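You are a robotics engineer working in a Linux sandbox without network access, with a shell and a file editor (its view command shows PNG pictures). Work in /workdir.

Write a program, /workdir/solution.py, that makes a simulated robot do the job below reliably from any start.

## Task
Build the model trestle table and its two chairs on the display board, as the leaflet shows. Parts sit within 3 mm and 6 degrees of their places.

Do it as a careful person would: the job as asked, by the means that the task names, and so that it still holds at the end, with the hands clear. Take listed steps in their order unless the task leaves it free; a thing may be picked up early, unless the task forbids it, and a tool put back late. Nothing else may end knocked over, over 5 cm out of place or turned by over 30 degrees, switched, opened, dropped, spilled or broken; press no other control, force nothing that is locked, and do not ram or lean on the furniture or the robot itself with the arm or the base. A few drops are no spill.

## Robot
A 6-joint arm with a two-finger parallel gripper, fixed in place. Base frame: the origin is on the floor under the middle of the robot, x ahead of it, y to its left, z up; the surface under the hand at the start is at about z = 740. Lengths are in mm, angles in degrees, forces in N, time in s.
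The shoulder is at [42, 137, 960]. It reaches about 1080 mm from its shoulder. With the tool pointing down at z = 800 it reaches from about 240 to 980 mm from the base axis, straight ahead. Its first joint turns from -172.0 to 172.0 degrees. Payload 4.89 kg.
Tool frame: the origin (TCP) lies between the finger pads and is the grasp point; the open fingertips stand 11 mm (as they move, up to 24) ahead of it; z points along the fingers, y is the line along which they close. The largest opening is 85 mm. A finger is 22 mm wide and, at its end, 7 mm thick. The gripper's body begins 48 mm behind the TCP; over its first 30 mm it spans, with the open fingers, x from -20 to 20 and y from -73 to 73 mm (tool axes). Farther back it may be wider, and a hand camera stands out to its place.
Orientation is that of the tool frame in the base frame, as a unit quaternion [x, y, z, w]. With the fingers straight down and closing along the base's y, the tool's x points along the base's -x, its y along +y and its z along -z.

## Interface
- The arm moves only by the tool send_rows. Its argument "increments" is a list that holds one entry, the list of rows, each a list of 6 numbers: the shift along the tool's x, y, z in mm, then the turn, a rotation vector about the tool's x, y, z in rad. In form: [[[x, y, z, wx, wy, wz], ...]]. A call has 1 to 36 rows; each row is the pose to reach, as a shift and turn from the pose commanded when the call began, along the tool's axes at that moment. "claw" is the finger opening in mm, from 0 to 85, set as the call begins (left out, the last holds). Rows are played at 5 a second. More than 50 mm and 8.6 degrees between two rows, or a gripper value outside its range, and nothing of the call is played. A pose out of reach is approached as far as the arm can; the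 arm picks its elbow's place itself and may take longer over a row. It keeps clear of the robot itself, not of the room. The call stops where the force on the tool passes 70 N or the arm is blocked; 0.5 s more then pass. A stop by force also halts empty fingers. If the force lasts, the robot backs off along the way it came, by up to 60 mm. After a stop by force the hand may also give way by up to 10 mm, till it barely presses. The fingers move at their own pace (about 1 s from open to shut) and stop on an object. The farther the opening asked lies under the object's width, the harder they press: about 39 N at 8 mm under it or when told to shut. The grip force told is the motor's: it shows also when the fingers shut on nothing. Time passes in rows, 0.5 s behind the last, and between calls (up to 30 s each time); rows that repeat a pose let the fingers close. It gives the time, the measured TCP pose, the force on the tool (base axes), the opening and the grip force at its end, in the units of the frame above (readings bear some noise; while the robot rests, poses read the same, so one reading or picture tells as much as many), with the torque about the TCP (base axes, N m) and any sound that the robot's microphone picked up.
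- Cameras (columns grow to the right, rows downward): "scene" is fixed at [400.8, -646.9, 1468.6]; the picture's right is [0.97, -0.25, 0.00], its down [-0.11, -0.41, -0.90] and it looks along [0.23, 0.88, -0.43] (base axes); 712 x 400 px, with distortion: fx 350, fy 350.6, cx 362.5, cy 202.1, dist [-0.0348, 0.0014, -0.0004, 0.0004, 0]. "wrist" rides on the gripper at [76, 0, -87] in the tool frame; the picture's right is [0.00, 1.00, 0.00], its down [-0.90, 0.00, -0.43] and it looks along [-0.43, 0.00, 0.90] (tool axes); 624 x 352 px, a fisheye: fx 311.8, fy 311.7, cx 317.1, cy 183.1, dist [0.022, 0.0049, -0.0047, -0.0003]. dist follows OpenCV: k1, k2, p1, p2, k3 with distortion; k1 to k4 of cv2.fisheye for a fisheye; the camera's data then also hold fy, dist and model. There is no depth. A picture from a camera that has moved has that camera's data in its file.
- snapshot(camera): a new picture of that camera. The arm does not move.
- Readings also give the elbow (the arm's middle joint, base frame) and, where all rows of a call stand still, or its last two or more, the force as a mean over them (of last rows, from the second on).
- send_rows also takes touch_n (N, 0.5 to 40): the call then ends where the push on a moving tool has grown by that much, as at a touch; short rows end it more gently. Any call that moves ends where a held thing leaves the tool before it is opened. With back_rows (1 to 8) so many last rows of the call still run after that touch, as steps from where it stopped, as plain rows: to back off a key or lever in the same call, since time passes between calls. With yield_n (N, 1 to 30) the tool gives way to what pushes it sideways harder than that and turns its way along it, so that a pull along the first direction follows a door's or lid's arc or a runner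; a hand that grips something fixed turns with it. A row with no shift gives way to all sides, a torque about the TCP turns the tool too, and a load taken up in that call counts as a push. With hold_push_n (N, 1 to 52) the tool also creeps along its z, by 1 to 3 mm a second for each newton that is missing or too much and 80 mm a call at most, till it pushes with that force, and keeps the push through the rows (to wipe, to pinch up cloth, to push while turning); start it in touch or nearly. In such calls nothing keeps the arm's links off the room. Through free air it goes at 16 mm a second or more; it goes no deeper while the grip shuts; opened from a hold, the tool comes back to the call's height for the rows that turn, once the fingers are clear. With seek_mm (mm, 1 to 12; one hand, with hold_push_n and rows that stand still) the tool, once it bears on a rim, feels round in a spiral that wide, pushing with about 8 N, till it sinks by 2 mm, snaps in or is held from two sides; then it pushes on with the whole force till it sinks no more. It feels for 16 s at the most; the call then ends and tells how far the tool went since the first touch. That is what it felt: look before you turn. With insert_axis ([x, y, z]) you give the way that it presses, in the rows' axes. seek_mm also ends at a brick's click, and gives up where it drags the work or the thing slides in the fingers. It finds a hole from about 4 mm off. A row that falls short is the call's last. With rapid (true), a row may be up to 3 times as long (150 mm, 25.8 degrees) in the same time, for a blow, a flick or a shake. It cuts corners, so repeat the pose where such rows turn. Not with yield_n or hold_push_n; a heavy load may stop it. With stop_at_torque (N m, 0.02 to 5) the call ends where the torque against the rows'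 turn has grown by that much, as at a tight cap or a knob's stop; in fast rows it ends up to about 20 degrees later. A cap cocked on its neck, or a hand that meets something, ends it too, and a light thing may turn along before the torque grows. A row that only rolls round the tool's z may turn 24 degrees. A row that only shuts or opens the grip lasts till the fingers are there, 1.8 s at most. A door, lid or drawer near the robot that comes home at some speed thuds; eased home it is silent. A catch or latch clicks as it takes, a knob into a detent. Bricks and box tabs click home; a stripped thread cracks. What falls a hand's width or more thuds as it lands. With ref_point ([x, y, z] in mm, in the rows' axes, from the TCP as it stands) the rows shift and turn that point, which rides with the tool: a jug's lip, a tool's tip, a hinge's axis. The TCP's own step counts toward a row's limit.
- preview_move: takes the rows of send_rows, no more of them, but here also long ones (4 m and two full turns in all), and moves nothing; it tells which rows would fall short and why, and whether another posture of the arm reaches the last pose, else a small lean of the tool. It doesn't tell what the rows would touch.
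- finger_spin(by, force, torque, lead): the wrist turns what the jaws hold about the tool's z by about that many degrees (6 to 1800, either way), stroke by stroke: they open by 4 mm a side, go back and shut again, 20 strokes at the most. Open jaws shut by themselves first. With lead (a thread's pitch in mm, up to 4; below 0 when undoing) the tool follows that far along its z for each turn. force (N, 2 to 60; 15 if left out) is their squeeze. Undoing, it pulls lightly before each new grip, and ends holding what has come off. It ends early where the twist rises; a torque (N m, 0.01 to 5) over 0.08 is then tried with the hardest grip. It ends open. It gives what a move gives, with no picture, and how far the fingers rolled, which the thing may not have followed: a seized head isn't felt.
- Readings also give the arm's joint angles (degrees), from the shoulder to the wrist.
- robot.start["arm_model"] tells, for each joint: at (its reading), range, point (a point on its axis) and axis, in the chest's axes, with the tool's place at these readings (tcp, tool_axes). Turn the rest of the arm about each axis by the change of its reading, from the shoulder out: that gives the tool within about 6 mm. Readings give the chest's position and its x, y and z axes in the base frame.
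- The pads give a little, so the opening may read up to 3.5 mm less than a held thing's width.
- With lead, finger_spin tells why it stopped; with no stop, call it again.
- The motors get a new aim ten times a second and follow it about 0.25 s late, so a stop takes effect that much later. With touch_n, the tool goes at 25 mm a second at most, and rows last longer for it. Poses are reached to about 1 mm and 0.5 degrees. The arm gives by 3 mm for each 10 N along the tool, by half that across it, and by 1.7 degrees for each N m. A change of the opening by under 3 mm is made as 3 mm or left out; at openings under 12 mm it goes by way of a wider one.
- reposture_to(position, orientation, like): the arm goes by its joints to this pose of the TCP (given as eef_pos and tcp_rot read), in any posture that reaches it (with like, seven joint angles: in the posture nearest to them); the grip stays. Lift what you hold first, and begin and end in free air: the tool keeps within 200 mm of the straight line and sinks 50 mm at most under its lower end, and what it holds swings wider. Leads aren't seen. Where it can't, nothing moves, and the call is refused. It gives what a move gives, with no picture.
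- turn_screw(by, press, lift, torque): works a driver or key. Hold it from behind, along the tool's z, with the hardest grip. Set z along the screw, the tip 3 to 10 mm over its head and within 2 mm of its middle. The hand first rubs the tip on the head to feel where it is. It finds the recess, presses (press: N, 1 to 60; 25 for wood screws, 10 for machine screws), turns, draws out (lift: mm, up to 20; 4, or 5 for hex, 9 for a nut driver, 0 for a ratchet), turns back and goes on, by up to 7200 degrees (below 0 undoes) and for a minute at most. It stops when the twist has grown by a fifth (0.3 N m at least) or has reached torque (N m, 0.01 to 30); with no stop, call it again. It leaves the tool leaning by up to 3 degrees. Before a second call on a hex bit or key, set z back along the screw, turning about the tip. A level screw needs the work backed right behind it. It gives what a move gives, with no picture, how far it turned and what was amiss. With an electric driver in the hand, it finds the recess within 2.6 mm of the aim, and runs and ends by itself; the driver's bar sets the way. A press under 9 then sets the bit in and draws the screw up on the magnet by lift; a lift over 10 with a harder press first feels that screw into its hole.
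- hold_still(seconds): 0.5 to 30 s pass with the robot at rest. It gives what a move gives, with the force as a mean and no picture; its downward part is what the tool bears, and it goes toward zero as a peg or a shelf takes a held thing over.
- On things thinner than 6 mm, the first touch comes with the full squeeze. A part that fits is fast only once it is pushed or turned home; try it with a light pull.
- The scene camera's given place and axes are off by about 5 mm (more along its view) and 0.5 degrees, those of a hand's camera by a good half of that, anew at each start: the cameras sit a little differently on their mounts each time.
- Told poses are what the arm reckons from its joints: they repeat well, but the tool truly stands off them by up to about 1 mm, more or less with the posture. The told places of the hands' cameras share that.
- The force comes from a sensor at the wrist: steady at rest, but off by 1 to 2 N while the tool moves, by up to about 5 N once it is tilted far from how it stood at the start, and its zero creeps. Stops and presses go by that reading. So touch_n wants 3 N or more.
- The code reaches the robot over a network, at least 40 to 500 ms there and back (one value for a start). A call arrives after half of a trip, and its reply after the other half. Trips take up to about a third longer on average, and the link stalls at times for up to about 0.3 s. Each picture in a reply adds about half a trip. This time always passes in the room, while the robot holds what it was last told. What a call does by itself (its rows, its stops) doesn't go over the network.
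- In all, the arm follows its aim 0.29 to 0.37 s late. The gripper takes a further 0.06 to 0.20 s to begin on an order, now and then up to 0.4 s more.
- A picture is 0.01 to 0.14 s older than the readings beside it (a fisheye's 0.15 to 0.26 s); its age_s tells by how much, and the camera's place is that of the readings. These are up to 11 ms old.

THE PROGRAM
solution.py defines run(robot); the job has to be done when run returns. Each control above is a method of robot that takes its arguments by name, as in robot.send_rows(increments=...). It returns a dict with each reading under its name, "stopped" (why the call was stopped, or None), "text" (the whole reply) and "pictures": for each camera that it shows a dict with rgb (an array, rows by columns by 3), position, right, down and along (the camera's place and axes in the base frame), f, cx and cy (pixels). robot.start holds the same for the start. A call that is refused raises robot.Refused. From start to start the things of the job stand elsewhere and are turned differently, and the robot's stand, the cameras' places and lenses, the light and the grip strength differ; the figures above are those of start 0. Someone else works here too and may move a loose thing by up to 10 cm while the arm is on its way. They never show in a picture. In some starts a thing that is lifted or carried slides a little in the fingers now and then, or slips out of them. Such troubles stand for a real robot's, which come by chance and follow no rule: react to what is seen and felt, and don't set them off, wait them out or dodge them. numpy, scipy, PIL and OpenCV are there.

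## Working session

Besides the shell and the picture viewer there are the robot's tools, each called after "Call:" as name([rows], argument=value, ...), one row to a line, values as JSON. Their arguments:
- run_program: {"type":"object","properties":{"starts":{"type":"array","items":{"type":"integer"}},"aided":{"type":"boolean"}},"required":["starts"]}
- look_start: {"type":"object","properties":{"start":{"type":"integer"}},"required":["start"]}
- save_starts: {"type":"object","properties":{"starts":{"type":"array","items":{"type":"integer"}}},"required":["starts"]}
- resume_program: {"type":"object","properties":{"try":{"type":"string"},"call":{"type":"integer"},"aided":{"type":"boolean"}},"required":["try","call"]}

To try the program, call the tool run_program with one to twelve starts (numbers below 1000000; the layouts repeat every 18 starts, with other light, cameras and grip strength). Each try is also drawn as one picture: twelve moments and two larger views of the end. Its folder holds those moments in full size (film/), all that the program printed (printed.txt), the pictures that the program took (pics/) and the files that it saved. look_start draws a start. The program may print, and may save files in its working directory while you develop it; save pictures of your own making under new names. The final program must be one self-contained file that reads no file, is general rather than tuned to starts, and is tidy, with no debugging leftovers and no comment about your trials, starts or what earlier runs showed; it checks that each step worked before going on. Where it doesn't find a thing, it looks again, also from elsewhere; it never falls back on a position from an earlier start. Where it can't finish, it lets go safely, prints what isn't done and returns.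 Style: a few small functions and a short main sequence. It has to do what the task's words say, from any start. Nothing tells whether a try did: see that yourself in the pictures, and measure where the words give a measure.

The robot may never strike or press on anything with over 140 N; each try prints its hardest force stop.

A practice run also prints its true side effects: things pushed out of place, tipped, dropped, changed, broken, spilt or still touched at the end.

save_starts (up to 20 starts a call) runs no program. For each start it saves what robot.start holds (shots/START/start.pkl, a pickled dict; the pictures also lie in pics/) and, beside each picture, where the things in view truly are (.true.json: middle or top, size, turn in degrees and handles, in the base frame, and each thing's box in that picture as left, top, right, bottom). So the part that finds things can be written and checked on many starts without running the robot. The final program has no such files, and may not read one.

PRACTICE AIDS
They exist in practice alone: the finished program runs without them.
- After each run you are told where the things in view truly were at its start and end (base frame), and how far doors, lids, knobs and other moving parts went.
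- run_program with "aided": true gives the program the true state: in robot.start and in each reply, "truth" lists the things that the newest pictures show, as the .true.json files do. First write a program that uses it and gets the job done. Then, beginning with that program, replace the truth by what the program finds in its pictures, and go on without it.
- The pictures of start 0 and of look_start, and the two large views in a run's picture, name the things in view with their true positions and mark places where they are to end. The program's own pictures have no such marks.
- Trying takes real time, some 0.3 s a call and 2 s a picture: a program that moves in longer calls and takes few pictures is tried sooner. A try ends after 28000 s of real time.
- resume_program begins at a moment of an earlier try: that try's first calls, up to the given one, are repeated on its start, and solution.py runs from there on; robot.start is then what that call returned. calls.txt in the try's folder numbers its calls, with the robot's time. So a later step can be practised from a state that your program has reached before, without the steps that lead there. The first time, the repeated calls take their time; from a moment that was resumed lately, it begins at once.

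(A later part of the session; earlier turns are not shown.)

```bash
cd /workdir && wc -l src/*.py && cat src/00_head.py src/10_geometry.py src/20_shapes.py src/30_kit.py
```

```text
    5 src/00_head.py
   78 src/10_geometry.py
  103 src/20_shapes.py
  134 src/30_kit.py
  199 src/40_vision.py
  111 src/50_arm.py
   68 src/60_board.py
  286 src/65_scene.py
  236 src/70_plan.py
  257 src/80_hands.py
  126 src/90_main.py
 1603 total
"""Builds the model trestle table and its two chairs on the display board.

The wrist camera is calibrated on the board, and the parts are found by fitting their shapes to its
pictures. Each part is then gripped, measured in the fingers, lowered into its joint by touch and checked.
"""
from dataclasses import dataclass, replace
from functools import cached_property, lru_cache
from itertools import chain, product

import cv2
import numpy as np
from numpy.linalg import inv
from scipy.ndimage import gaussian_filter1d, map_coordinates
from scipy.spatial.transform import Rotation

X, Y, Z = np.eye(3)


class Trouble(Exception):
    """The job can't go on."""


# ---------------------------------------------------------------- poses (4 x 4, mm)

def shift(x=0.0, y=0.0, z=0.0):
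    pose = np.eye(4)
    pose[:3, 3] = x, y, z
    return pose


def turn(axis, degrees):
    return twist(np.r_[0, 0, 0, np.radians(degrees) * np.asarray(axis)])


def twist(vector):
    """The pose for a shift and a rotation vector."""
    pose = shift(*vector[:3])
    pose[:3, :3] = cv2.Rodrigues(np.array(vector[3:], float))[0]
    return pose


def untwist(pose):
    return np.r_[pose[:3, 3], Rotation.from_matrix(pose[:3, :3]).as_rotvec()]


def apply(pose, points):
    return np.asarray(points, float) @ pose[:3, :3].T + pose[:3, 3]


def grid(low, high, cell, z=0.0):
    """Rows of points over a level rectangle."""
    x, y = np.meshgrid(np.arange(low[0], high[0], cell), np.arange(low[1], high[1], cell))
    return np.stack([x, y, np.full(x.shape, z)], -1)


def unit(vectors):
    return vectors / (np.linalg.norm(vectors, axis=-1, keepdims=True) + 1e-12)


def gap(a, b):
    """Distance (mm) and angle (degrees) between two poses."""
    step = untwist(inv(a) @ b)
    return np.linalg.norm(step[:3]), np.degrees(np.linalg.norm(step[3:]))


def between(a, b, step):
    """Poses along the straight way from a to b, at most a step and 8 degrees apart; b is the last."""
    distance, angle = gap(a, b)
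    count = max(1, int(np.ceil(max(distance / step, angle / 8))))
    return [a @ twist(untwist(inv(a) @ b) * (k + 1) / count) for k in range(count)]


def heading(vector):
    return np.degrees(np.arctan2(vector[1], vector[0]))


def tilt(pose):
    """How far the pose's z leans from the vertical (degrees)."""
    return np.degrees(np.arccos(np.clip(pose[2, 2], -1, 1)))


def wrap(degrees):
    return (degrees + 180) % 360 - 180


# ---------------------------------------------------------------- shapes

BENCH, WOOD, PALE, HOLE, CLOTH, LINE, SOCKET, RIM, HAND = range(9)
BRIGHTNESS = np.array([1.0, 0.45, 1.0, 0.12, 1.0, 0.65, 0.1, 0.25, np.nan])


def ring(x, y, z, wide, deep, sides=4):
    """The corners of a level rectangle, or of a regular polygon."""
    angles = (np.arange(sides) + 0.5) * 2 * np.pi / sides
    reach = 0.5 / (np.cos(np.pi / 4) if sides == 4 else 1)
    return np.c_[x + wide * reach * np.cos(angles), y + deep * reach * np.sin(angles), np.full(sides, z)]


def block(x, y, z, wide, deep, high, tone=WOOD, sides=4, bevel=0.0):
    """A list of convex solids, each as two rings of corners and a tone; the top may be bevelled."""
    neck = ring(x, y, z + high - 1.5 * bevel, wide, deep, sides)
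    solids = [(ring(x, y, z, wide, deep, sides), neck, tone)]
    if bevel:
        solids.append((neck, ring(x, y, z + high, wide - 2 * bevel, deep - 2 * bevel, sides), tone))
    return solids


def patch(x, y, z, wide, deep, tone=HOLE, sides=4):
    """A hole's mouth or a printed line on a level face."""
    return block(x, y, z - 0.02, wide, deep, 0.04, tone, sides)


def slab(outline, thick):
    """A convex outline in x and z, drawn out along y."""
    x, z = np.transpose(outline)
    return [(np.c_[x, 0 * x - thick / 2, z], np.c_[x, 0 * x + thick / 2, z], WOOD)]


def arch(z, inner, outer, thick, way):
    """Half a ring about height z; it bulges upward (way 1) or downward (way -1)."""
    rays = [np.array([np.cos(a), way * np.sin(a)]) for a in np.linspace(0, np.pi, 11)]
    return [solid for a, b in zip(rays, rays[1:])
            for solid in slab(np.array([a * inner, a * outer, b * outer, b * inner]) + [0, z], thick)]


class Shape:
    """A union of convex solids, with points spread along their edges."""

    def __init__(self, solids, pitch=2.0):
        self.tones = np.array([tone for _, _, tone in solids])
        self.corners = np.vstack([np.vstack(solid[:2]) for solid in solids])
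        self.low, self.high = self.corners.min(0), self.corners.max(0)
        self.middle = (self.low + self.high) / 2
        self.rings = [np.vstack(solid[:2]) for solid in solids]
        self.planes = np.tile([0.0, 0, 0, 1e3], (len(solids), 2 + max(len(s[0]) for s in solids), 1))
        marks = []
        for planes, (a, b, _) in zip(self.planes, solids):
            a2, b2, centre = np.roll(a, -1, 0), np.roll(b, -1, 0), (a + b).mean(0) / 2
            normals = unit(np.vstack([np.cross(a2 - a, b - a), np.cross(a[1] - a[0], a[2] - a[0]),
                                      np.cross(b[1] - b[0], b[2] - b[0])]))
            anchors = np.vstack([a, a[0], b[0]])
            normals *= np.sign(np.sum(normals * (anchors - centre), 1))[:, None]
            planes[:len(normals)] = np.c_[normals, np.sum(normals * anchors, 1)]
            for i in range(len(a)):
                edges = [(a[i], a2[i], normals[i], normals[-2]), (b[i], b2[i], normals[i], normals[-1]),
                         (a[i], b[i], normals[i], normals[(i - 1) % len(a)])]
                for p, q, left, right in edges if abs(a - b).max() > 0.1 else [(a[i], a2[i], *normals[-2:])]:
                    length = np.linalg.norm(q - p)
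                    count = int(length / max(pitch, length / 40) + 0.5)
                    marks += [(p + (q - p) * (k + 1) / (count + 1), (q - p) / length, left, right) for k in range(count)]
        self.points, self.tangents, self.left, self.right = np.transpose(marks, (1, 0, 2))
        self.hubs = np.array([r.mean(0) for r in self.rings])
        self.radii = np.array([np.linalg.norm(r - hub, axis=1).max() for r, hub in zip(self.rings, self.hubs)])

    def distance(self, points):
        """About how far the points lie outside each solid (below zero: inside)."""
        return (np.einsum('spk,nk->nsp', self.planes[..., :3], points) - self.planes[..., 3]).max(2)

    def cast(self, eye, rays):
        """Range, tone and face normal of what each ray from the eye meets first."""
        depth, tone, normal = np.full(len(rays), np.inf), np.full(len(rays), BENCH), np.zeros((len(rays), 3))
        hubs = self.hubs - eye
        ray, solid = np.nonzero(np.sum(hubs ** 2, 1) - np.maximum(rays @ hubs.T, 0) ** 2 < self.radii ** 2)
        planes = self.planes[solid]
        slope = np.einsum('npk,nk->np', planes[..., :3], rays[ray]) + 1e-12
        meet = (self.planes[..., 3] - self.planes[..., :3] @ eye)[solid] / slope
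        enters = np.where(slope < 0, meet, -np.inf)
        enter, leave = enters.max(1), np.where(slope > 0, meet, np.inf).min(1)
        hits = np.nonzero((enter < leave) & (leave > 0))[0]
        hits = hits[np.argsort(-enter[hits])]
        depth[ray[hits]], tone[ray[hits]] = enter[hits], self.tones[solid[hits]]
        normal[ray[hits]] = planes[hits, enters[hits].argmax(1), :3]
        return depth, tone, normal


def cast(bodies, eye, rays):
    """Like Shape.cast, for a list of (shape, pose)."""
    depth, tone, normal = np.full(len(rays), np.inf), np.full(len(rays), BENCH), np.zeros((len(rays), 3))
    for shape, pose in bodies:
        hub = apply(pose, shape.middle) - eye
        near = np.nonzero(hub @ hub - np.maximum(rays @ hub, 0) ** 2 < np.sum((shape.high - shape.middle) ** 2))[0]
        if len(near):
            d, t, n = shape.cast(apply(inv(pose), eye), rays[near] @ pose[:3, :3])
            first = d < depth[near]
            depth[near[first]], tone[near[first]], normal[near[first]] = d[first], t[first], n[first] @ pose[:3, :3].T
    return depth, tone, normal


# ---------------------------------------------------------------- the kit (origin under each part's middle)

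BOTH = (-1, 1)
DECK = 13.8             # the board's thickness
TABLE_Y = -31.6         # the table's long axis on the board; the chairs stand toward +y


def board_shape():
    solids = block(0, 0, 0, 290.2, 220.2, DECK, RIM) + patch(0, 0, DECK, 290.2, 220.2, CLOTH)
    for k in range(-2, 2):
        solids += patch(0, 11.5 + 57.2 * k, DECK + 0.03, 288, 3.4, LINE)
    for k in range(-2, 3):
        for y0, y1 in ((-109, -93), (-78, -36), (-21, 21), (37, 78), (94, 109)):
            solids += patch(13.05 + 58 * k, (y0 + y1) / 2, DECK + 0.03, 3.4, y1 - y0, LINE)
    for side in BOTH:
        solids += [s for x in (34.5, 81.5) for y in (52.4, 95.9) for s in patch(side * x, y, DECK + 0.06, 7.2, 7.2, SOCKET)]
        solids += [s for y in BOTH for s in block(side * 78, TABLE_Y + 42.2 * y, DECK, 6.2, 6.2, 8.5, PALE)]
    return Shape(solids, pitch=3)


def frame_shape():
    solids = block(0, 0, 46.2, 55.4, 53.4, 7.3) + block(0, -24.4, 53.5, 55.4, 4.6, 3.5) + block(0, 20.45, 53.5, 55.4, 12.5, 3.5)
    for side in BOTH:
        solids += block(side * 24.95, -3.95, 53.5, 5.5, 36.5, 3.5) + patch(side * 22.5, 21.15, 57, 5.8, 5.8)
        solids += block(side * 23.5, -0.65, 20.3, 3, 43.6, 3)
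        solids += block(side * 23.5, -22.4, 0, 7, 7, 46.3) + block(side * 23.5, 21.1, 0, 7, 7, 46.3)
    return Shape(solids)


def seat_shape():
    rings = [ring(0, 0, z, 42.6 - 2 * inset, 34.6 - 2 * inset) for z, inset in ((0, 2), (2, 0), (11.8, 0), (13.8, 2))]
    return Shape([(a, b, WOOD) for a, b in zip(rings, rings[1:])])


def splat_shape():
    solids = block(0, 0, 53.2, 45, 4.5, 4.3) + block(0, 0, 16.2, 45, 4.5, 4.3) + block(0, 0, 33, 8, 5, 8)
    for side in BOTH:
        solids += block(side * 22.5, 0, 0, 5.2, 5.2, 8, PALE) + block(side * 22.5, 0, 8, 6.75, 6.65, 49.5)
        solids += block(side * 22.5, 0, 57.5, 5.2, 5.2, 7.5, PALE, bevel=1)
    return Shape(solids)


def holes(xs, z, wide, deep, sides=4):
    return [solid for x in xs for solid in patch(x, 0, z, wide, deep, sides=sides)]


def foot_shape():
    solids = slab([(-55.8, 0), (55.8, 0), (55.8, 8.6), (52.4, 12), (-52.4, 12), (-55.8, 8.6)], 17.4)
    for side in BOTH:
        solids += patch(side * 42.2, 0, 12, 6.7, 6.7) + patch(side * 42.2, 0, 0, 6.7, 6.7)
        solids += block(side * 23, 0, 12, 6.2, 6.2, 8, PALE, bevel=1)
    return Shape(solids)


def lower_shape():
    return Shape(arch(0, 16.4, 29.7, 13.7, 1) + block(0, 0, 20, 20, 13.7, 9.8) + block(0, 0, 29.8, 8.2, 6.2, 22, PALE, bevel=1))


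def upper_shape():
    tenons = [s for side in BOTH for s in block(side * 23, 0, 29.7, 6.1, 6.1, 8, PALE, bevel=1)]
    return Shape(arch(29.7, 16.2, 29.8, 13.7, -1) + block(0, 0, 0, 21, 13.7, 8) + tenons)


def bearer_shape():
    dowels = [s for k in (-1, 0, 1) for s in block(k * 46.2, 0, 8.9, 5.4, 5.4, 8.2, PALE, 8, bevel=1.2)]
    return Shape(block(0, 0, 0, 127.8, 15.9, 8.9) + dowels + holes((-23, 23), 8.9, 6.5, 6.5) + holes((-23, 23), 0, 6.5, 6.5))


def bar_shape(length, width, hole, sides):
    return Shape(block(0, 0, 0, length, width, 8.9) + holes((-78, 78), 8.9, *hole, sides))


BOARD = board_shape()
LEAFLET = Shape([s for k in range(9) for s in block(0, 100 + 4 * k, 30 * k, 430, 200 - 21 * k, 30, CLOTH)], pitch=20)
SHAPES = {
    'frame': frame_shape(),
    'seat': seat_shape(),
    'splat': splat_shape(),
    'crest': Shape(block(0, 0, 0, 58.4, 10.3, 16.3) + holes((-22.5, 22.5), 0, 5.8, 5.8)),
    'foot': foot_shape(),
    'lower': lower_shape(),
    'stretcher': bar_shape(207.2, 17.8, (6.6, 8.6), 4),
    'upper': upper_shape(),
    'bearer': bearer_shape(),
    'plank': bar_shape(260, 44.4, (5.8, 5.8), 8),
}

# The ways in which each kind can lie, with how unusual they are.
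UPRIGHT, UPSIDE_DOWN = [(np.eye(4), 0.0)], [(turn(X, 180), 0.15)]
ON_SIDE, ON_PEGS = ([(turn(X, angle * side), oddness) for side in BOTH] for angle, oddness in ((90, 0.1), (129, 0.2)))
RESTS = {
    'frame': UPRIGHT + ON_SIDE + UPSIDE_DOWN + [(turn(Y, 90 * side), 0.1) for side in BOTH],
    'seat': UPRIGHT,
    'splat': UPRIGHT + ON_SIDE,
    'crest': UPRIGHT + ON_SIDE + UPSIDE_DOWN,
    'foot': UPRIGHT + ON_SIDE + ON_PEGS,
    'lower': UPRIGHT + ON_SIDE,
    'stretcher': UPRIGHT + ON_SIDE[:1],
    'upper': UPRIGHT + ON_SIDE + UPSIDE_DOWN + [(turn(Y, 16 * side), 0.1) for side in BOTH],
    'bearer': UPRIGHT + ON_SIDE + ON_PEGS,
    'plank': UPRIGHT,
}
LEVELS = {kind: (0, 4) if kind == 'splat' else (0, 12) for kind in SHAPES}     # on the bench, or in a jig or rack
# Turns that leave a part's outline much the same, so that only its holes and pegs tell them apart.
LOOKALIKES = {kind: [shift(z=z) @ turn(X, 90 * k) @ shift(z=-z) for k in (1, 2, 3)]
              for kind, z in (('crest', 8.15), ('foot', 6), ('bearer', 4.45))}
LOOKALIKES.update(frame=[turn(Z, 90 * k) for k in (1, 2, 3)], seat=[turn(Z, 90)])
BARS = ('foot', 'stretcher', 'bearer')      # these fall upright when they are tipped far enough
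COUNTS = {kind: {'stretcher': 1, 'plank': 3}.get(kind, 2) for kind in SHAPES}

# How far each kind sinks over its pegs, or into its holes.
SINK = {'frame': 5.0, 'seat': 3.5, 'splat': 8.0, 'crest': 7.5, 'foot': 8.5,
        'lower': 8.0, 'stretcher': 22.0, 'upper': 13.6, 'bearer': 8.0, 'plank': 8.5}


def along(stations, z, deep, high):
    return [(1, (x, 0, z), (24, deep, high), abs(x) / 20) for x in np.unique(np.outer(stations, BOTH))]


# Boxes by which each kind can be gripped: the axis along which the fingers close, middle, size and a cost.
HANDLES = {
    'frame': [(0, (0, 0, 51.6), (55.4, 53.4, 10.8), 0), (1, (0, 0, 51.6), (55.4, 53.4, 10.8), 0.7)],
    'seat': [(0, (0, 0, 7), (43, 35, 11), 0.3), (1, (0, 0, 7), (43, 35, 11), 0)],
    'splat': [(0, (0, 0, 43), (51.8, 6.6, 29), 0)],
    'crest': [(0, (0, 0, 8.2), (58.4, 10.3, 16.3), 0), (1, (0, 0, 8.2), (30, 10.3, 16.3), 1)],
    'foot': along((0, 12, 24, 36), 6, 17.4, 12) + [(2, (0, 0, 6), (16, 17.4, 12), 1)],
    'lower': [(1, (0, 0, 23), (24, 13.7, 13.4), 0), (0, (0, 0, 42), (8.2, 6.2, 18), 2), (0, (0, 0, 4), (59.2, 13.7, 8), 2)],
    'stretcher': along((0, 15, 30, 45), 4.45, 17.8, 8.9) + [(2, (0, 0, 4.45), (24, 17.8, 8.9), 1)],
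    'upper': [(1, (0, 0, 8), (30, 13.7, 16), 0), (0, (0, 0, 25), (59.4, 13.7, 9.4), 1)],
    'bearer': along((0, 12, 24, 36, 48), 4.45, 15.9, 8.9) + [(2, (23 * side, 0, 4.45), (16, 15.9, 8.9), 1) for side in BOTH],
    'plank': along((0, 20, 40, 60, 80, 100), 4.45, 44.4, 8.9),
}
```

```bash
cd /workdir && cat src/40_vision.py src/50_arm.py src/60_board.py
```

```text
# ---------------------------------------------------------------- pictures and edge fitting

MOUNT = shift(76.5, 0, -86.55) @ turn(Y, -25.48) @ turn(Z, 90)   # the wrist camera in the tool frame


def tip_reach(opening):
    """How far the fingertips stand ahead of the TCP."""
    return 24.5 - 57 + np.sqrt(57 ** 2 - (opening / 2 - 5) ** 2)


@lru_cache(maxsize=None)
def hand_shape(opening):
    """The fingers with their links, then the gripper's body, the camera and the wrist, in the tool frame."""
    tip, solids = tip_reach(opening), []
    for side in (-1, 1):
        rings = [ring(0, side * (opening / 2 + out), tip - back, wide, deep) for out, back, wide, deep in
                 ((3.8, 0, 22, 7.6), (5, 20, 22, 10), (7.5, 37, 24, 15), (10, 37, 39, 20), (16, 46, 39, 32), (17, 56, 39, 32))]
        rings.append(ring(0, side * 38, -85, 39, 68))
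        solids += [(rings[k + 1], rings[k], HAND) for k in (0, 1, 3, 4, 5)]
    solids += block(0, 0, -80, 42, 90, 30, HAND) + block(0, 0, -300, 92, 92, 222, HAND, 8)
    solids += block(82, 0, -126, 44, 46, 48, HAND) + block(52, 0, -150, 50, 20, 45, HAND) + block(-45, 0, -130, 30, 46, 48, HAND)
    return Shape(solids + block(0, 0, -300, 124, 124, 115, HAND, 8), pitch=3.5)


class Camera:
    """What is learnt about the wrist camera: its error on its mount, and the bench's colour as it shows it."""

    def __init__(self):
        self.correction, self.tint = np.eye(4), np.array([0.26, -0.42])


class View:
    """A picture from the wrist camera."""

    def __init__(self, picture, opening, camera):
        self.camera, self.wood, self.rgb = camera, None, picture['rgb'].astype(np.float32)
        self.grey = self.rgb @ np.float32([0.45, 0.45, 0.1])
        self.focal = np.array([picture['f'], picture['fy']])
        self.centre = np.array([picture['cx'], picture['cy']])
        self.dist = np.array(picture['dist'])
        self.told = shift(*picture['position'])
        axes = np.stack([picture['right'], picture['down'], picture['along']], 1)
        self.told[:3, :3] = Rotation.from_matrix(axes).as_matrix()
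        self.tool, self.fix = self.told @ inv(MOUNT), np.eye(4)
        self.clear = 1 - self.cover([apply(self.tool, corners) for corners in hand_shape(round(opening)).rings[:10]])
        self.clear = cv2.erode(self.clear, np.ones((7, 7)), borderValue=0)

    @property
    def pose(self):
        return self.fix @ self.told @ self.camera.correction

    @property
    def eye(self):
        return self.pose[:3, 3]

    @cached_property
    def paleness(self):
        """Brightness, weighted so that the dark red wood stands out from shadows on the bench."""
        return self.rgb @ np.float32([-2, 1 + 2 * np.exp(self.camera.tint[0]), 0])

    @cached_property
    def hues(self):
        """How much redder and how much bluer than green each pixel is."""
        logs = np.log(cv2.GaussianBlur(self.rgb, (0, 0), 0.7) + 4)
        return logs[..., ::2] - logs[..., 1:2]

    @cached_property
    def roughness(self):
        """The contrast round each pixel."""
        logs = np.log(cv2.GaussianBlur(self.grey, (0, 0), 1) + 8)
        return cv2.dilate(cv2.morphologyEx(logs, cv2.MORPH_GRADIENT, np.ones((5, 5))), np.ones((7, 7)))

    def cover(self, solids):
        """The pixels covered by convex solids, given by their corners."""
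        mask = np.zeros(self.grey.shape, np.uint8)
        for corners in solids:
            lines = corners[:, None, None] + np.linspace(0, 1, 5)[:, None] * (corners - corners[:, None])[:, :, None]
            cv2.fillConvexPoly(mask, cv2.convexHull(np.int32(self.pixels(lines.reshape(-1, 3)))), 1)
        return mask

    def lens(self, local):
        """The pixels of points in the camera's frame."""
        radius = np.hypot(local[..., 0], local[..., 1]) + 1e-9
        angle = np.minimum(np.arctan2(radius, local[..., 2]), 1.5)
        bent = angle * (1 + angle ** 2 * np.polyval(self.dist[::-1], angle ** 2))
        return self.centre + self.focal * local[..., :2] * (bent / radius)[..., None]

    def pixels(self, points):
        return self.lens(apply(inv(self.pose), points))

    def sample(self, image, points):
        """The values of an image at a list or a grid of points."""
        pixels = self.pixels(points if np.ndim(points) == 3 else np.reshape(points, (1, -1, 3))).astype(np.float32)
        if not pixels.size:
            return np.zeros((0, *image.shape[2:]))
        return cv2.remap(image, pixels, None, cv2.INTER_LINEAR).reshape(np.shape(points)[:-1] + image.shape[2:])

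    def sees(self, points):
        """Whether these points are in the picture and clear of the fingers."""
        return self.sample(self.clear, points) > 0


class Edges:
    """Where a shape's edges should show in a view, and how strong an edge the picture has near each."""
    STEP = 0.5

    def __init__(self, view, shape, pose, others, reach):
        points, tangents = apply(pose, shape.points), shape.tangents @ pose[:3, :3].T
        sight = shape.points - apply(inv(pose), view.eye)
        left, right = np.sum(sight * shape.left, 1) < 0, np.sum(sight * shape.right, 1) < 0
        sharp = np.sum(shape.left * shape.right, 1) < 0.75
        keep = np.nonzero(((left != right) | (left & sharp)) & view.sees(points))[0]
        sight = points[keep] - view.eye
        distance = np.linalg.norm(sight, axis=1)
        across = unit(np.cross(tangents[keep], sight))
        wide = distance / view.focal[0] * 2.0
        offsets = np.stack([-wide, 0 * wide - 0.1, 0 * wide + 0.1, wide])[..., None]
        hits = cast([(shape, pose)] + others, view.eye, unit(sight + offsets * across).reshape(-1, 3))
        depth, tone, normal = (a.reshape(4, len(keep), *a.shape[1:]) for a in hits)
        depth = np.minimum(depth, 1e4)
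        step = np.log(BRIGHTNESS[tone[2]] / BRIGHTNESS[tone[1]])
        crease = (tone[1] == WOOD) & (tone[2] == WOOD) & (
            (np.sum(normal[1] * normal[2], 1) < 0.5) | (abs(depth[1] - depth[2]) > 4))
        crease &= (np.sum(normal[0] * normal[1], 1) > 0.9) & (np.sum(normal[2] * normal[3], 1) > 0.9)
        crease |= (tone[1:3].min(0) == BENCH) & (tone[1:3].max(0) == PALE)
        good = ((abs(step) > 0.3) | crease) & (depth[1:3].max(0) > distance - 0.6)
        good &= (tone[0] == tone[1]) & (tone[2] == tone[3])
        self.index = keep[good]
        self.view, self.points, self.tones = view, shape.points[self.index], tone[1:3, good].T
        self.sign = np.where(crease, 0, np.sign(step))[good]
        self.trust = np.where(crease[good] | (self.tones == HOLE).any(1), 0.3, 1.0)
        self.origin = view.pixels(points[self.index])
        self.along = unit(view.pixels(points[self.index] + 0.1 * tangents[self.index]) - self.origin)
        self.normal = self.along[:, ::-1] * [1, -1]
        self.normal *= np.sign(np.sum(self.normal * (
            view.pixels(points[self.index] + 0.1 * across[good]) - self.origin), 1))[:, None]
        self.search(reach)

    def search(self, reach):
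        """Find the few strongest edges of the right sense on each point's normal."""
        steps = np.arange(-reach - 2, reach + 2.01, self.STEP)
        grid = (self.origin[:, None, None] + steps[:, None, None] * self.normal[:, None, None]
                + np.array([-1, 0, 1])[:, None] * self.along[:, None, None])
        grey, pale = (map_coordinates(image, [grid[..., 1], grid[..., 0]], order=1, mode='nearest').mean(2)
                      for image in (self.view.grey, self.view.paleness))
        outline = (self.tones == WOOD).any(1) & (self.trust == 1)
        profile = np.where(outline[:, None], 0.7 * pale, grey)
        slope = gaussian_filter1d(profile, 1.4, order=1, mode='nearest') / self.STEP
        slope = np.where(self.sign[:, None] == 0, abs(slope), slope * self.sign[:, None])
        before, at, after = slope[:, 1:-3], slope[:, 2:-2], slope[:, 3:-1]
        peaks = np.where((at > before) & (at >= after) & (at > 0), at, 0)
        fine = steps[2:-2] + self.STEP * 0.5 * (after - before) / np.maximum(2 * at - before - after, 1e-6)
        level = gaussian_filter1d(grey, 3.0, mode='nearest')[:, 2:-2] + 15
        best = np.argsort(-peaks, 1)[:, :4]
        self.offsets = np.take_along_axis(np.where(peaks > 0, fine, 0), best, 1)
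        contrast = np.take_along_axis(peaks / level, best, 1)
        self.strength = contrast ** 2 / (contrast ** 2 + 0.06 ** 2)

    def moved(self, local):
        """How far the points have moved along their normals, with the shape at this pose to the camera."""
        return np.sum((self.view.lens(apply(local, self.points)) - self.origin) * self.normal, 1)

    def match(self, local, spread):
        """The miss (px) and weight of each point against its likeliest edge."""
        miss = self.offsets - self.moved(local)[:, None]
        weight = self.strength / (1 + (miss / spread) ** 2) ** 2
        best = weight.argmax(1)[:, None]
        return np.take_along_axis(miss, best, 1)[:, 0], np.take_along_axis(weight, best, 1)[:, 0] * self.trust


def solve(edges, locals_of, start, slack, spreads):
    """Robust least squares: the parameters, loosely held at zero, that put the edges on the pictures."""
    values = np.array(start, float)
    for spread in spreads:
        now = locals_of(values)
        miss, weight = np.hstack([e.match(local, spread) for e, local in zip(edges, now)])
        base = np.hstack([e.moved(local) for e, local in zip(edges, now)])
        slopes = np.stack([np.hstack([e.moved(local) for e, local in zip(edges, locals_of(values + step))]) - base
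                           for step in np.eye(len(values)) * 1e-4], 1) / 1e-4
        weight = weight / (1 + spread ** 2)
        stiffness = slopes.T @ (slopes * weight[:, None]) + np.diag(slack ** -2.0)
        values += np.linalg.solve(stiffness, slopes.T @ (weight * miss) - values / slack ** 2)
    return values


def refine(shape, pose, views, slack, others=(), reaches=(8, 3), frame=None):
    """Fit a pose to the views. slack: how far it may shift (mm) and turn (degrees) along the frame's axes."""
    frame = shift(*apply(pose, shape.middle)) if frame is None else frame
    slack, rest = np.array(slack) * np.repeat([1, np.pi / 180], 3), inv(frame) @ pose
    cameras, values = [inv(view.pose) @ frame for view in views], np.zeros(6)
    for reach in reaches:
        edges = [Edges(view, shape, frame @ twist(values) @ rest, list(others), reach) for view in views]
        values = solve(edges, lambda v: [camera @ twist(v) @ rest for camera in cameras], values, slack,
                       np.geomspace(0.6 * reach, 0.25 * reach, 4))
    pose = frame @ twist(values) @ rest
    weights = np.hstack([e.match(inv(e.view.pose) @ pose, 1.5)[1] for e in edges])
    return pose, weights.sum() / (sum(e.trust.sum() for e in edges) + 5)


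# ---------------------------------------------------------------- the arm

SHOULDER = np.array([60.0, 0.0, 960.0])   # where the first two joint axes cross
BENCH_Z = 740.0


def pointing(point, yaw, lean=0.0):
    """The tool pointing down, its camera on the near side of the heading yaw, its fingers leaning along it."""
    return shift(*point) @ turn(Z, yaw) @ turn(Y, 180 - lean)


def bearing(point):
    return heading(np.asarray(point)[:2] - SHOULDER[:2])


def posture(tools):
    """How far the wrist is from the shoulder (mm) and how far the last joint is rolled (degrees)."""
    x, y, z, point = np.moveaxis(tools[..., :3, :], -1, 0)
    wrist = point - 242 * z - SHOULDER
    swing = np.arctan2(wrist[..., 1], wrist[..., 0]) - np.arcsin(np.minimum(1, 134 / np.hypot(wrist[..., 0], wrist[..., 1])))
    side = np.stack([-np.sin(swing), np.cos(swing), 0 * swing], -1)
    link = unit(np.cross(z, side))
    stretch = np.linalg.norm(wrist - 134 * side - 100 * link, axis=-1)
    return stretch, np.degrees(np.arctan2(np.sum(link * y, -1), -np.sum(link * x, -1)))


def reachable(tool, limit=808.0):
    stretch, roll = posture(tool)
    return 300 < stretch < limit and abs(roll) < 150


class Arm:
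    """Moves the tool through poses in the base frame and keeps the latest readings."""

    def __init__(self, robot):
        self.robot, self.camera, self.offset = robot, Camera(), np.zeros(3)
        self.read(robot.start)

    def read(self, reply):
        self.reply = reply
        self.pose = shift(*reply['eef_pos'] + self.offset)
        self.pose[:3, :3] = Rotation.from_quat(reply['tcp_rot']).as_matrix()
        self.force, self.width, self.stopped = np.array(reply['wrist_force']), reply['width'], reply['stopped']

    def move(self, *poses, step=40.0, rest=0, **options):
        """Go through the poses in straight lines; tells whether it went all the way."""
        path = [pose for a, b in zip((self.pose, *poses), poses) for pose in between(a, b, step)] + [poses[-1]] * rest
        for first in range(0, len(path), 36):
            rows = [untwist(inv(self.pose) @ pose).tolist() for pose in path[first:first + 36]]
            self.read(self.robot.send_rows(increments=[rows], **options))
            if self.stopped:
                break
        return not self.stopped

    def nudge(self, offset, step=40.0, rest=0, **options):
        """Shift by so much (base axes) from the pose last commanded."""
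        count = max(1, int(np.ceil(np.linalg.norm(offset) / step)))
        row = np.r_[np.asarray(offset) @ self.pose[:3, :3], 0, 0, 0]
        rows = [(row * min(k + 1, count) / count).tolist() for k in range(count + rest)]
        self.read(self.robot.send_rows(increments=[rows], **options))

    def grip(self, opening):
        self.nudge([0, 0, 0], claw=float(opening))

    def travel(self, goal, height, opening=None):
        """Rise to the height, cross over and come down to the goal."""
        rise, fall = (withdrawn(pose, min(pose[2, 3] + 50, height)) for pose in (self.pose, goal))
        way = crossing(self.pose, goal, height)
        if opening and abs(opening - self.width) > 3:
            return self.move(rise, way[0]) and self.move(*way, way[-1], fall, goal, rest=2, claw=float(opening))
        return self.move(rise, way[0], *way, way[-1], fall, goal, rest=2)

    def look(self):
        """Take a picture; it also tells the tool's pose more finely than the readings do."""
        view = View(self.robot.snapshot(camera='wrist')['pictures']['wrist'], self.width, self.camera)
        self.offset = self.offset + view.tool[:3, 3] - self.pose[:3, 3]
        self.pose = view.tool
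        return view


def withdrawn(tool, height):
    """The pose lifted to at least this height, and drawn in as far as the arm needs for that."""
    tool = shift(z=max(0, height - tool[2, 3])) @ tool
    inward = shift(*-4 * unit((tool[:3, 3] - SHOULDER) * [1, 1, 0]))
    for _ in range(80):
        if posture(tool)[0] > 812:
            tool = inward @ tool
    return tool


def crossing(start, goal, height):
    """The way at this height from over one pose to over another, with the wrist turning the free way round."""
    ends = [withdrawn(pose, height) for pose in (start, goal)]
    rolls = [posture(pose)[1] for pose in ends]
    if abs(rolls[0] - rolls[1]) > 120:
        middle = (ends[0][:3, 3] + ends[1][:3, 3]) / 2
        ends.insert(1, withdrawn(pointing(middle, bearing(middle) - 12 - np.mean(rolls)), height))
    return ends[:1] + [withdrawn(pose, 0) for a, b in zip(ends, ends[1:]) for pose in between(a, b, 39)]


def vantage(target, yaw, distance, lean=-12.0):
    """A tool pose that has the target in clear sight, as steeply from above as the arm's reach allows."""
    sight = apply(MOUNT, distance * unit(np.array([0, -0.14, 1])))
    swing = wrap(yaw - bearing(target))
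    for k in range(24):
        tool = pointing(target, yaw - (swing - np.clip(swing, -25, 25)) * min(1, k / 12), lean + 2.5 * k) @ shift(*-sight)
        if reachable(tool):
            break
    return withdrawn(tool, 0)


# ---------------------------------------------------------------- the board, and the camera's true mounting

def board_guesses(view):
    """Poses of blue patches about as large as the board."""
    low, cell = view.eye[:2] - 600, 3
    points = grid(low, low + 1200, cell, BENCH_Z + DECK)
    rgb = cv2.GaussianBlur(view.sample(view.rgb, points), (0, 0), 1)
    blue = view.sees(points) & (rgb[..., 2] > 0.74 * rgb[..., 0]) & (rgb[..., 1] > 40)
    blue = cv2.morphologyEx(np.uint8(blue), cv2.MORPH_CLOSE, np.ones((9, 9)))
    blue = cv2.morphologyEx(blue, cv2.MORPH_OPEN, np.ones((5, 5)))
    for outline in cv2.findContours(blue, cv2.RETR_EXTERNAL, cv2.CHAIN_APPROX_SIMPLE)[0]:
        centre, sides, angle = cv2.minAreaRect(outline)
        if abs(max(sides) * cell - 290) < 45 and abs(min(sides) * cell - 220) < 45:
            place = shift(*low + np.array(centre) * cell, BENCH_Z)
            yield from (place @ turn(Z, angle + 90 * (sides[0] < sides[1]) + flip) for flip in (0, 180))


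def spot_board(view):
    fits = [refine(BOARD, guess, [view], (15, 15, 8, 1, 1, 5), reaches=(16, 8, 3)) for guess in board_guesses(view)]
    pose, quality = max(fits, key=lambda fit: fit[1], default=(None, 0))
    return pose if quality > 0.3 else None


def find_board(arm):
    """Look over the bench, ever farther to the sides, till the board shows."""
    ahead = bearing(arm.pose[:3, 3])
    for swing in (0, 20, 40, 60, -20, -40, -60, 80, -80):
        for radius in (620, 480, 760):
            point = apply(turn(Z, ahead + swing), [radius, 0, 0]) + [*SHOULDER[:2], BENCH_Z]
            arm.travel(vantage(point, ahead + swing, 520), BENCH_Z + 350, 85)
            board = spot_board(arm.look())
            if board is not None:
                return board
    raise Trouble('the display board was not found')


def calibrate(camera, board, views, reaches):
    """Fit the board's pose together with the camera's error on its mount."""
    values = np.r_[untwist(camera.correction), np.zeros(6)]
    slack = np.array([5, 5, 5, 0.01, 0.01, 0.01, 10, 10, 5, 0.002, 0.002, 0.1])
    for reach in reaches:
        edges = [Edges(view, BOARD, board @ twist(values[6:]), [], reach) for view in views]
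        values = solve(edges, lambda v: [inv(view.told @ twist(v[:6])) @ board @ twist(v[6:]) for view in views],
                       values, slack, np.geomspace(0.6 * reach, 0.25 * reach, 4))
        camera.correction = twist(values[:6])
    return board @ twist(values[6:])


def circle_board(arm, board):
    """Pictures of the board from several sides."""
    views, centre = [], apply(board, [0, 0, DECK])
    for swing, lean, distance in ((0, -20, 330), (-80, -25, 270), (-60, 20, 270), (0, 25, 270), (60, 20, 270),
                                  (80, -25, 270), (0, -5, 230)):
        arm.travel(vantage(centre, bearing(centre) + swing, distance, lean), BENCH_Z + 120)
        views.append(arm.look())
    return views


def survey(arm, board, aside=0.0):
    """Overlapping pictures of the bench all round the board."""
    views = []
    for y, xs in ((-170, (-350, -130, 90, 290, 480)), (130, (480, 290, 90, -130, -330))):
        for x in xs:
            arm.travel(vantage(apply(board, [x + aside, y - abs(aside), 0]), heading(board[:3, 1]), 400), BENCH_Z + 230)
            views.append(arm.look())
    return views
```

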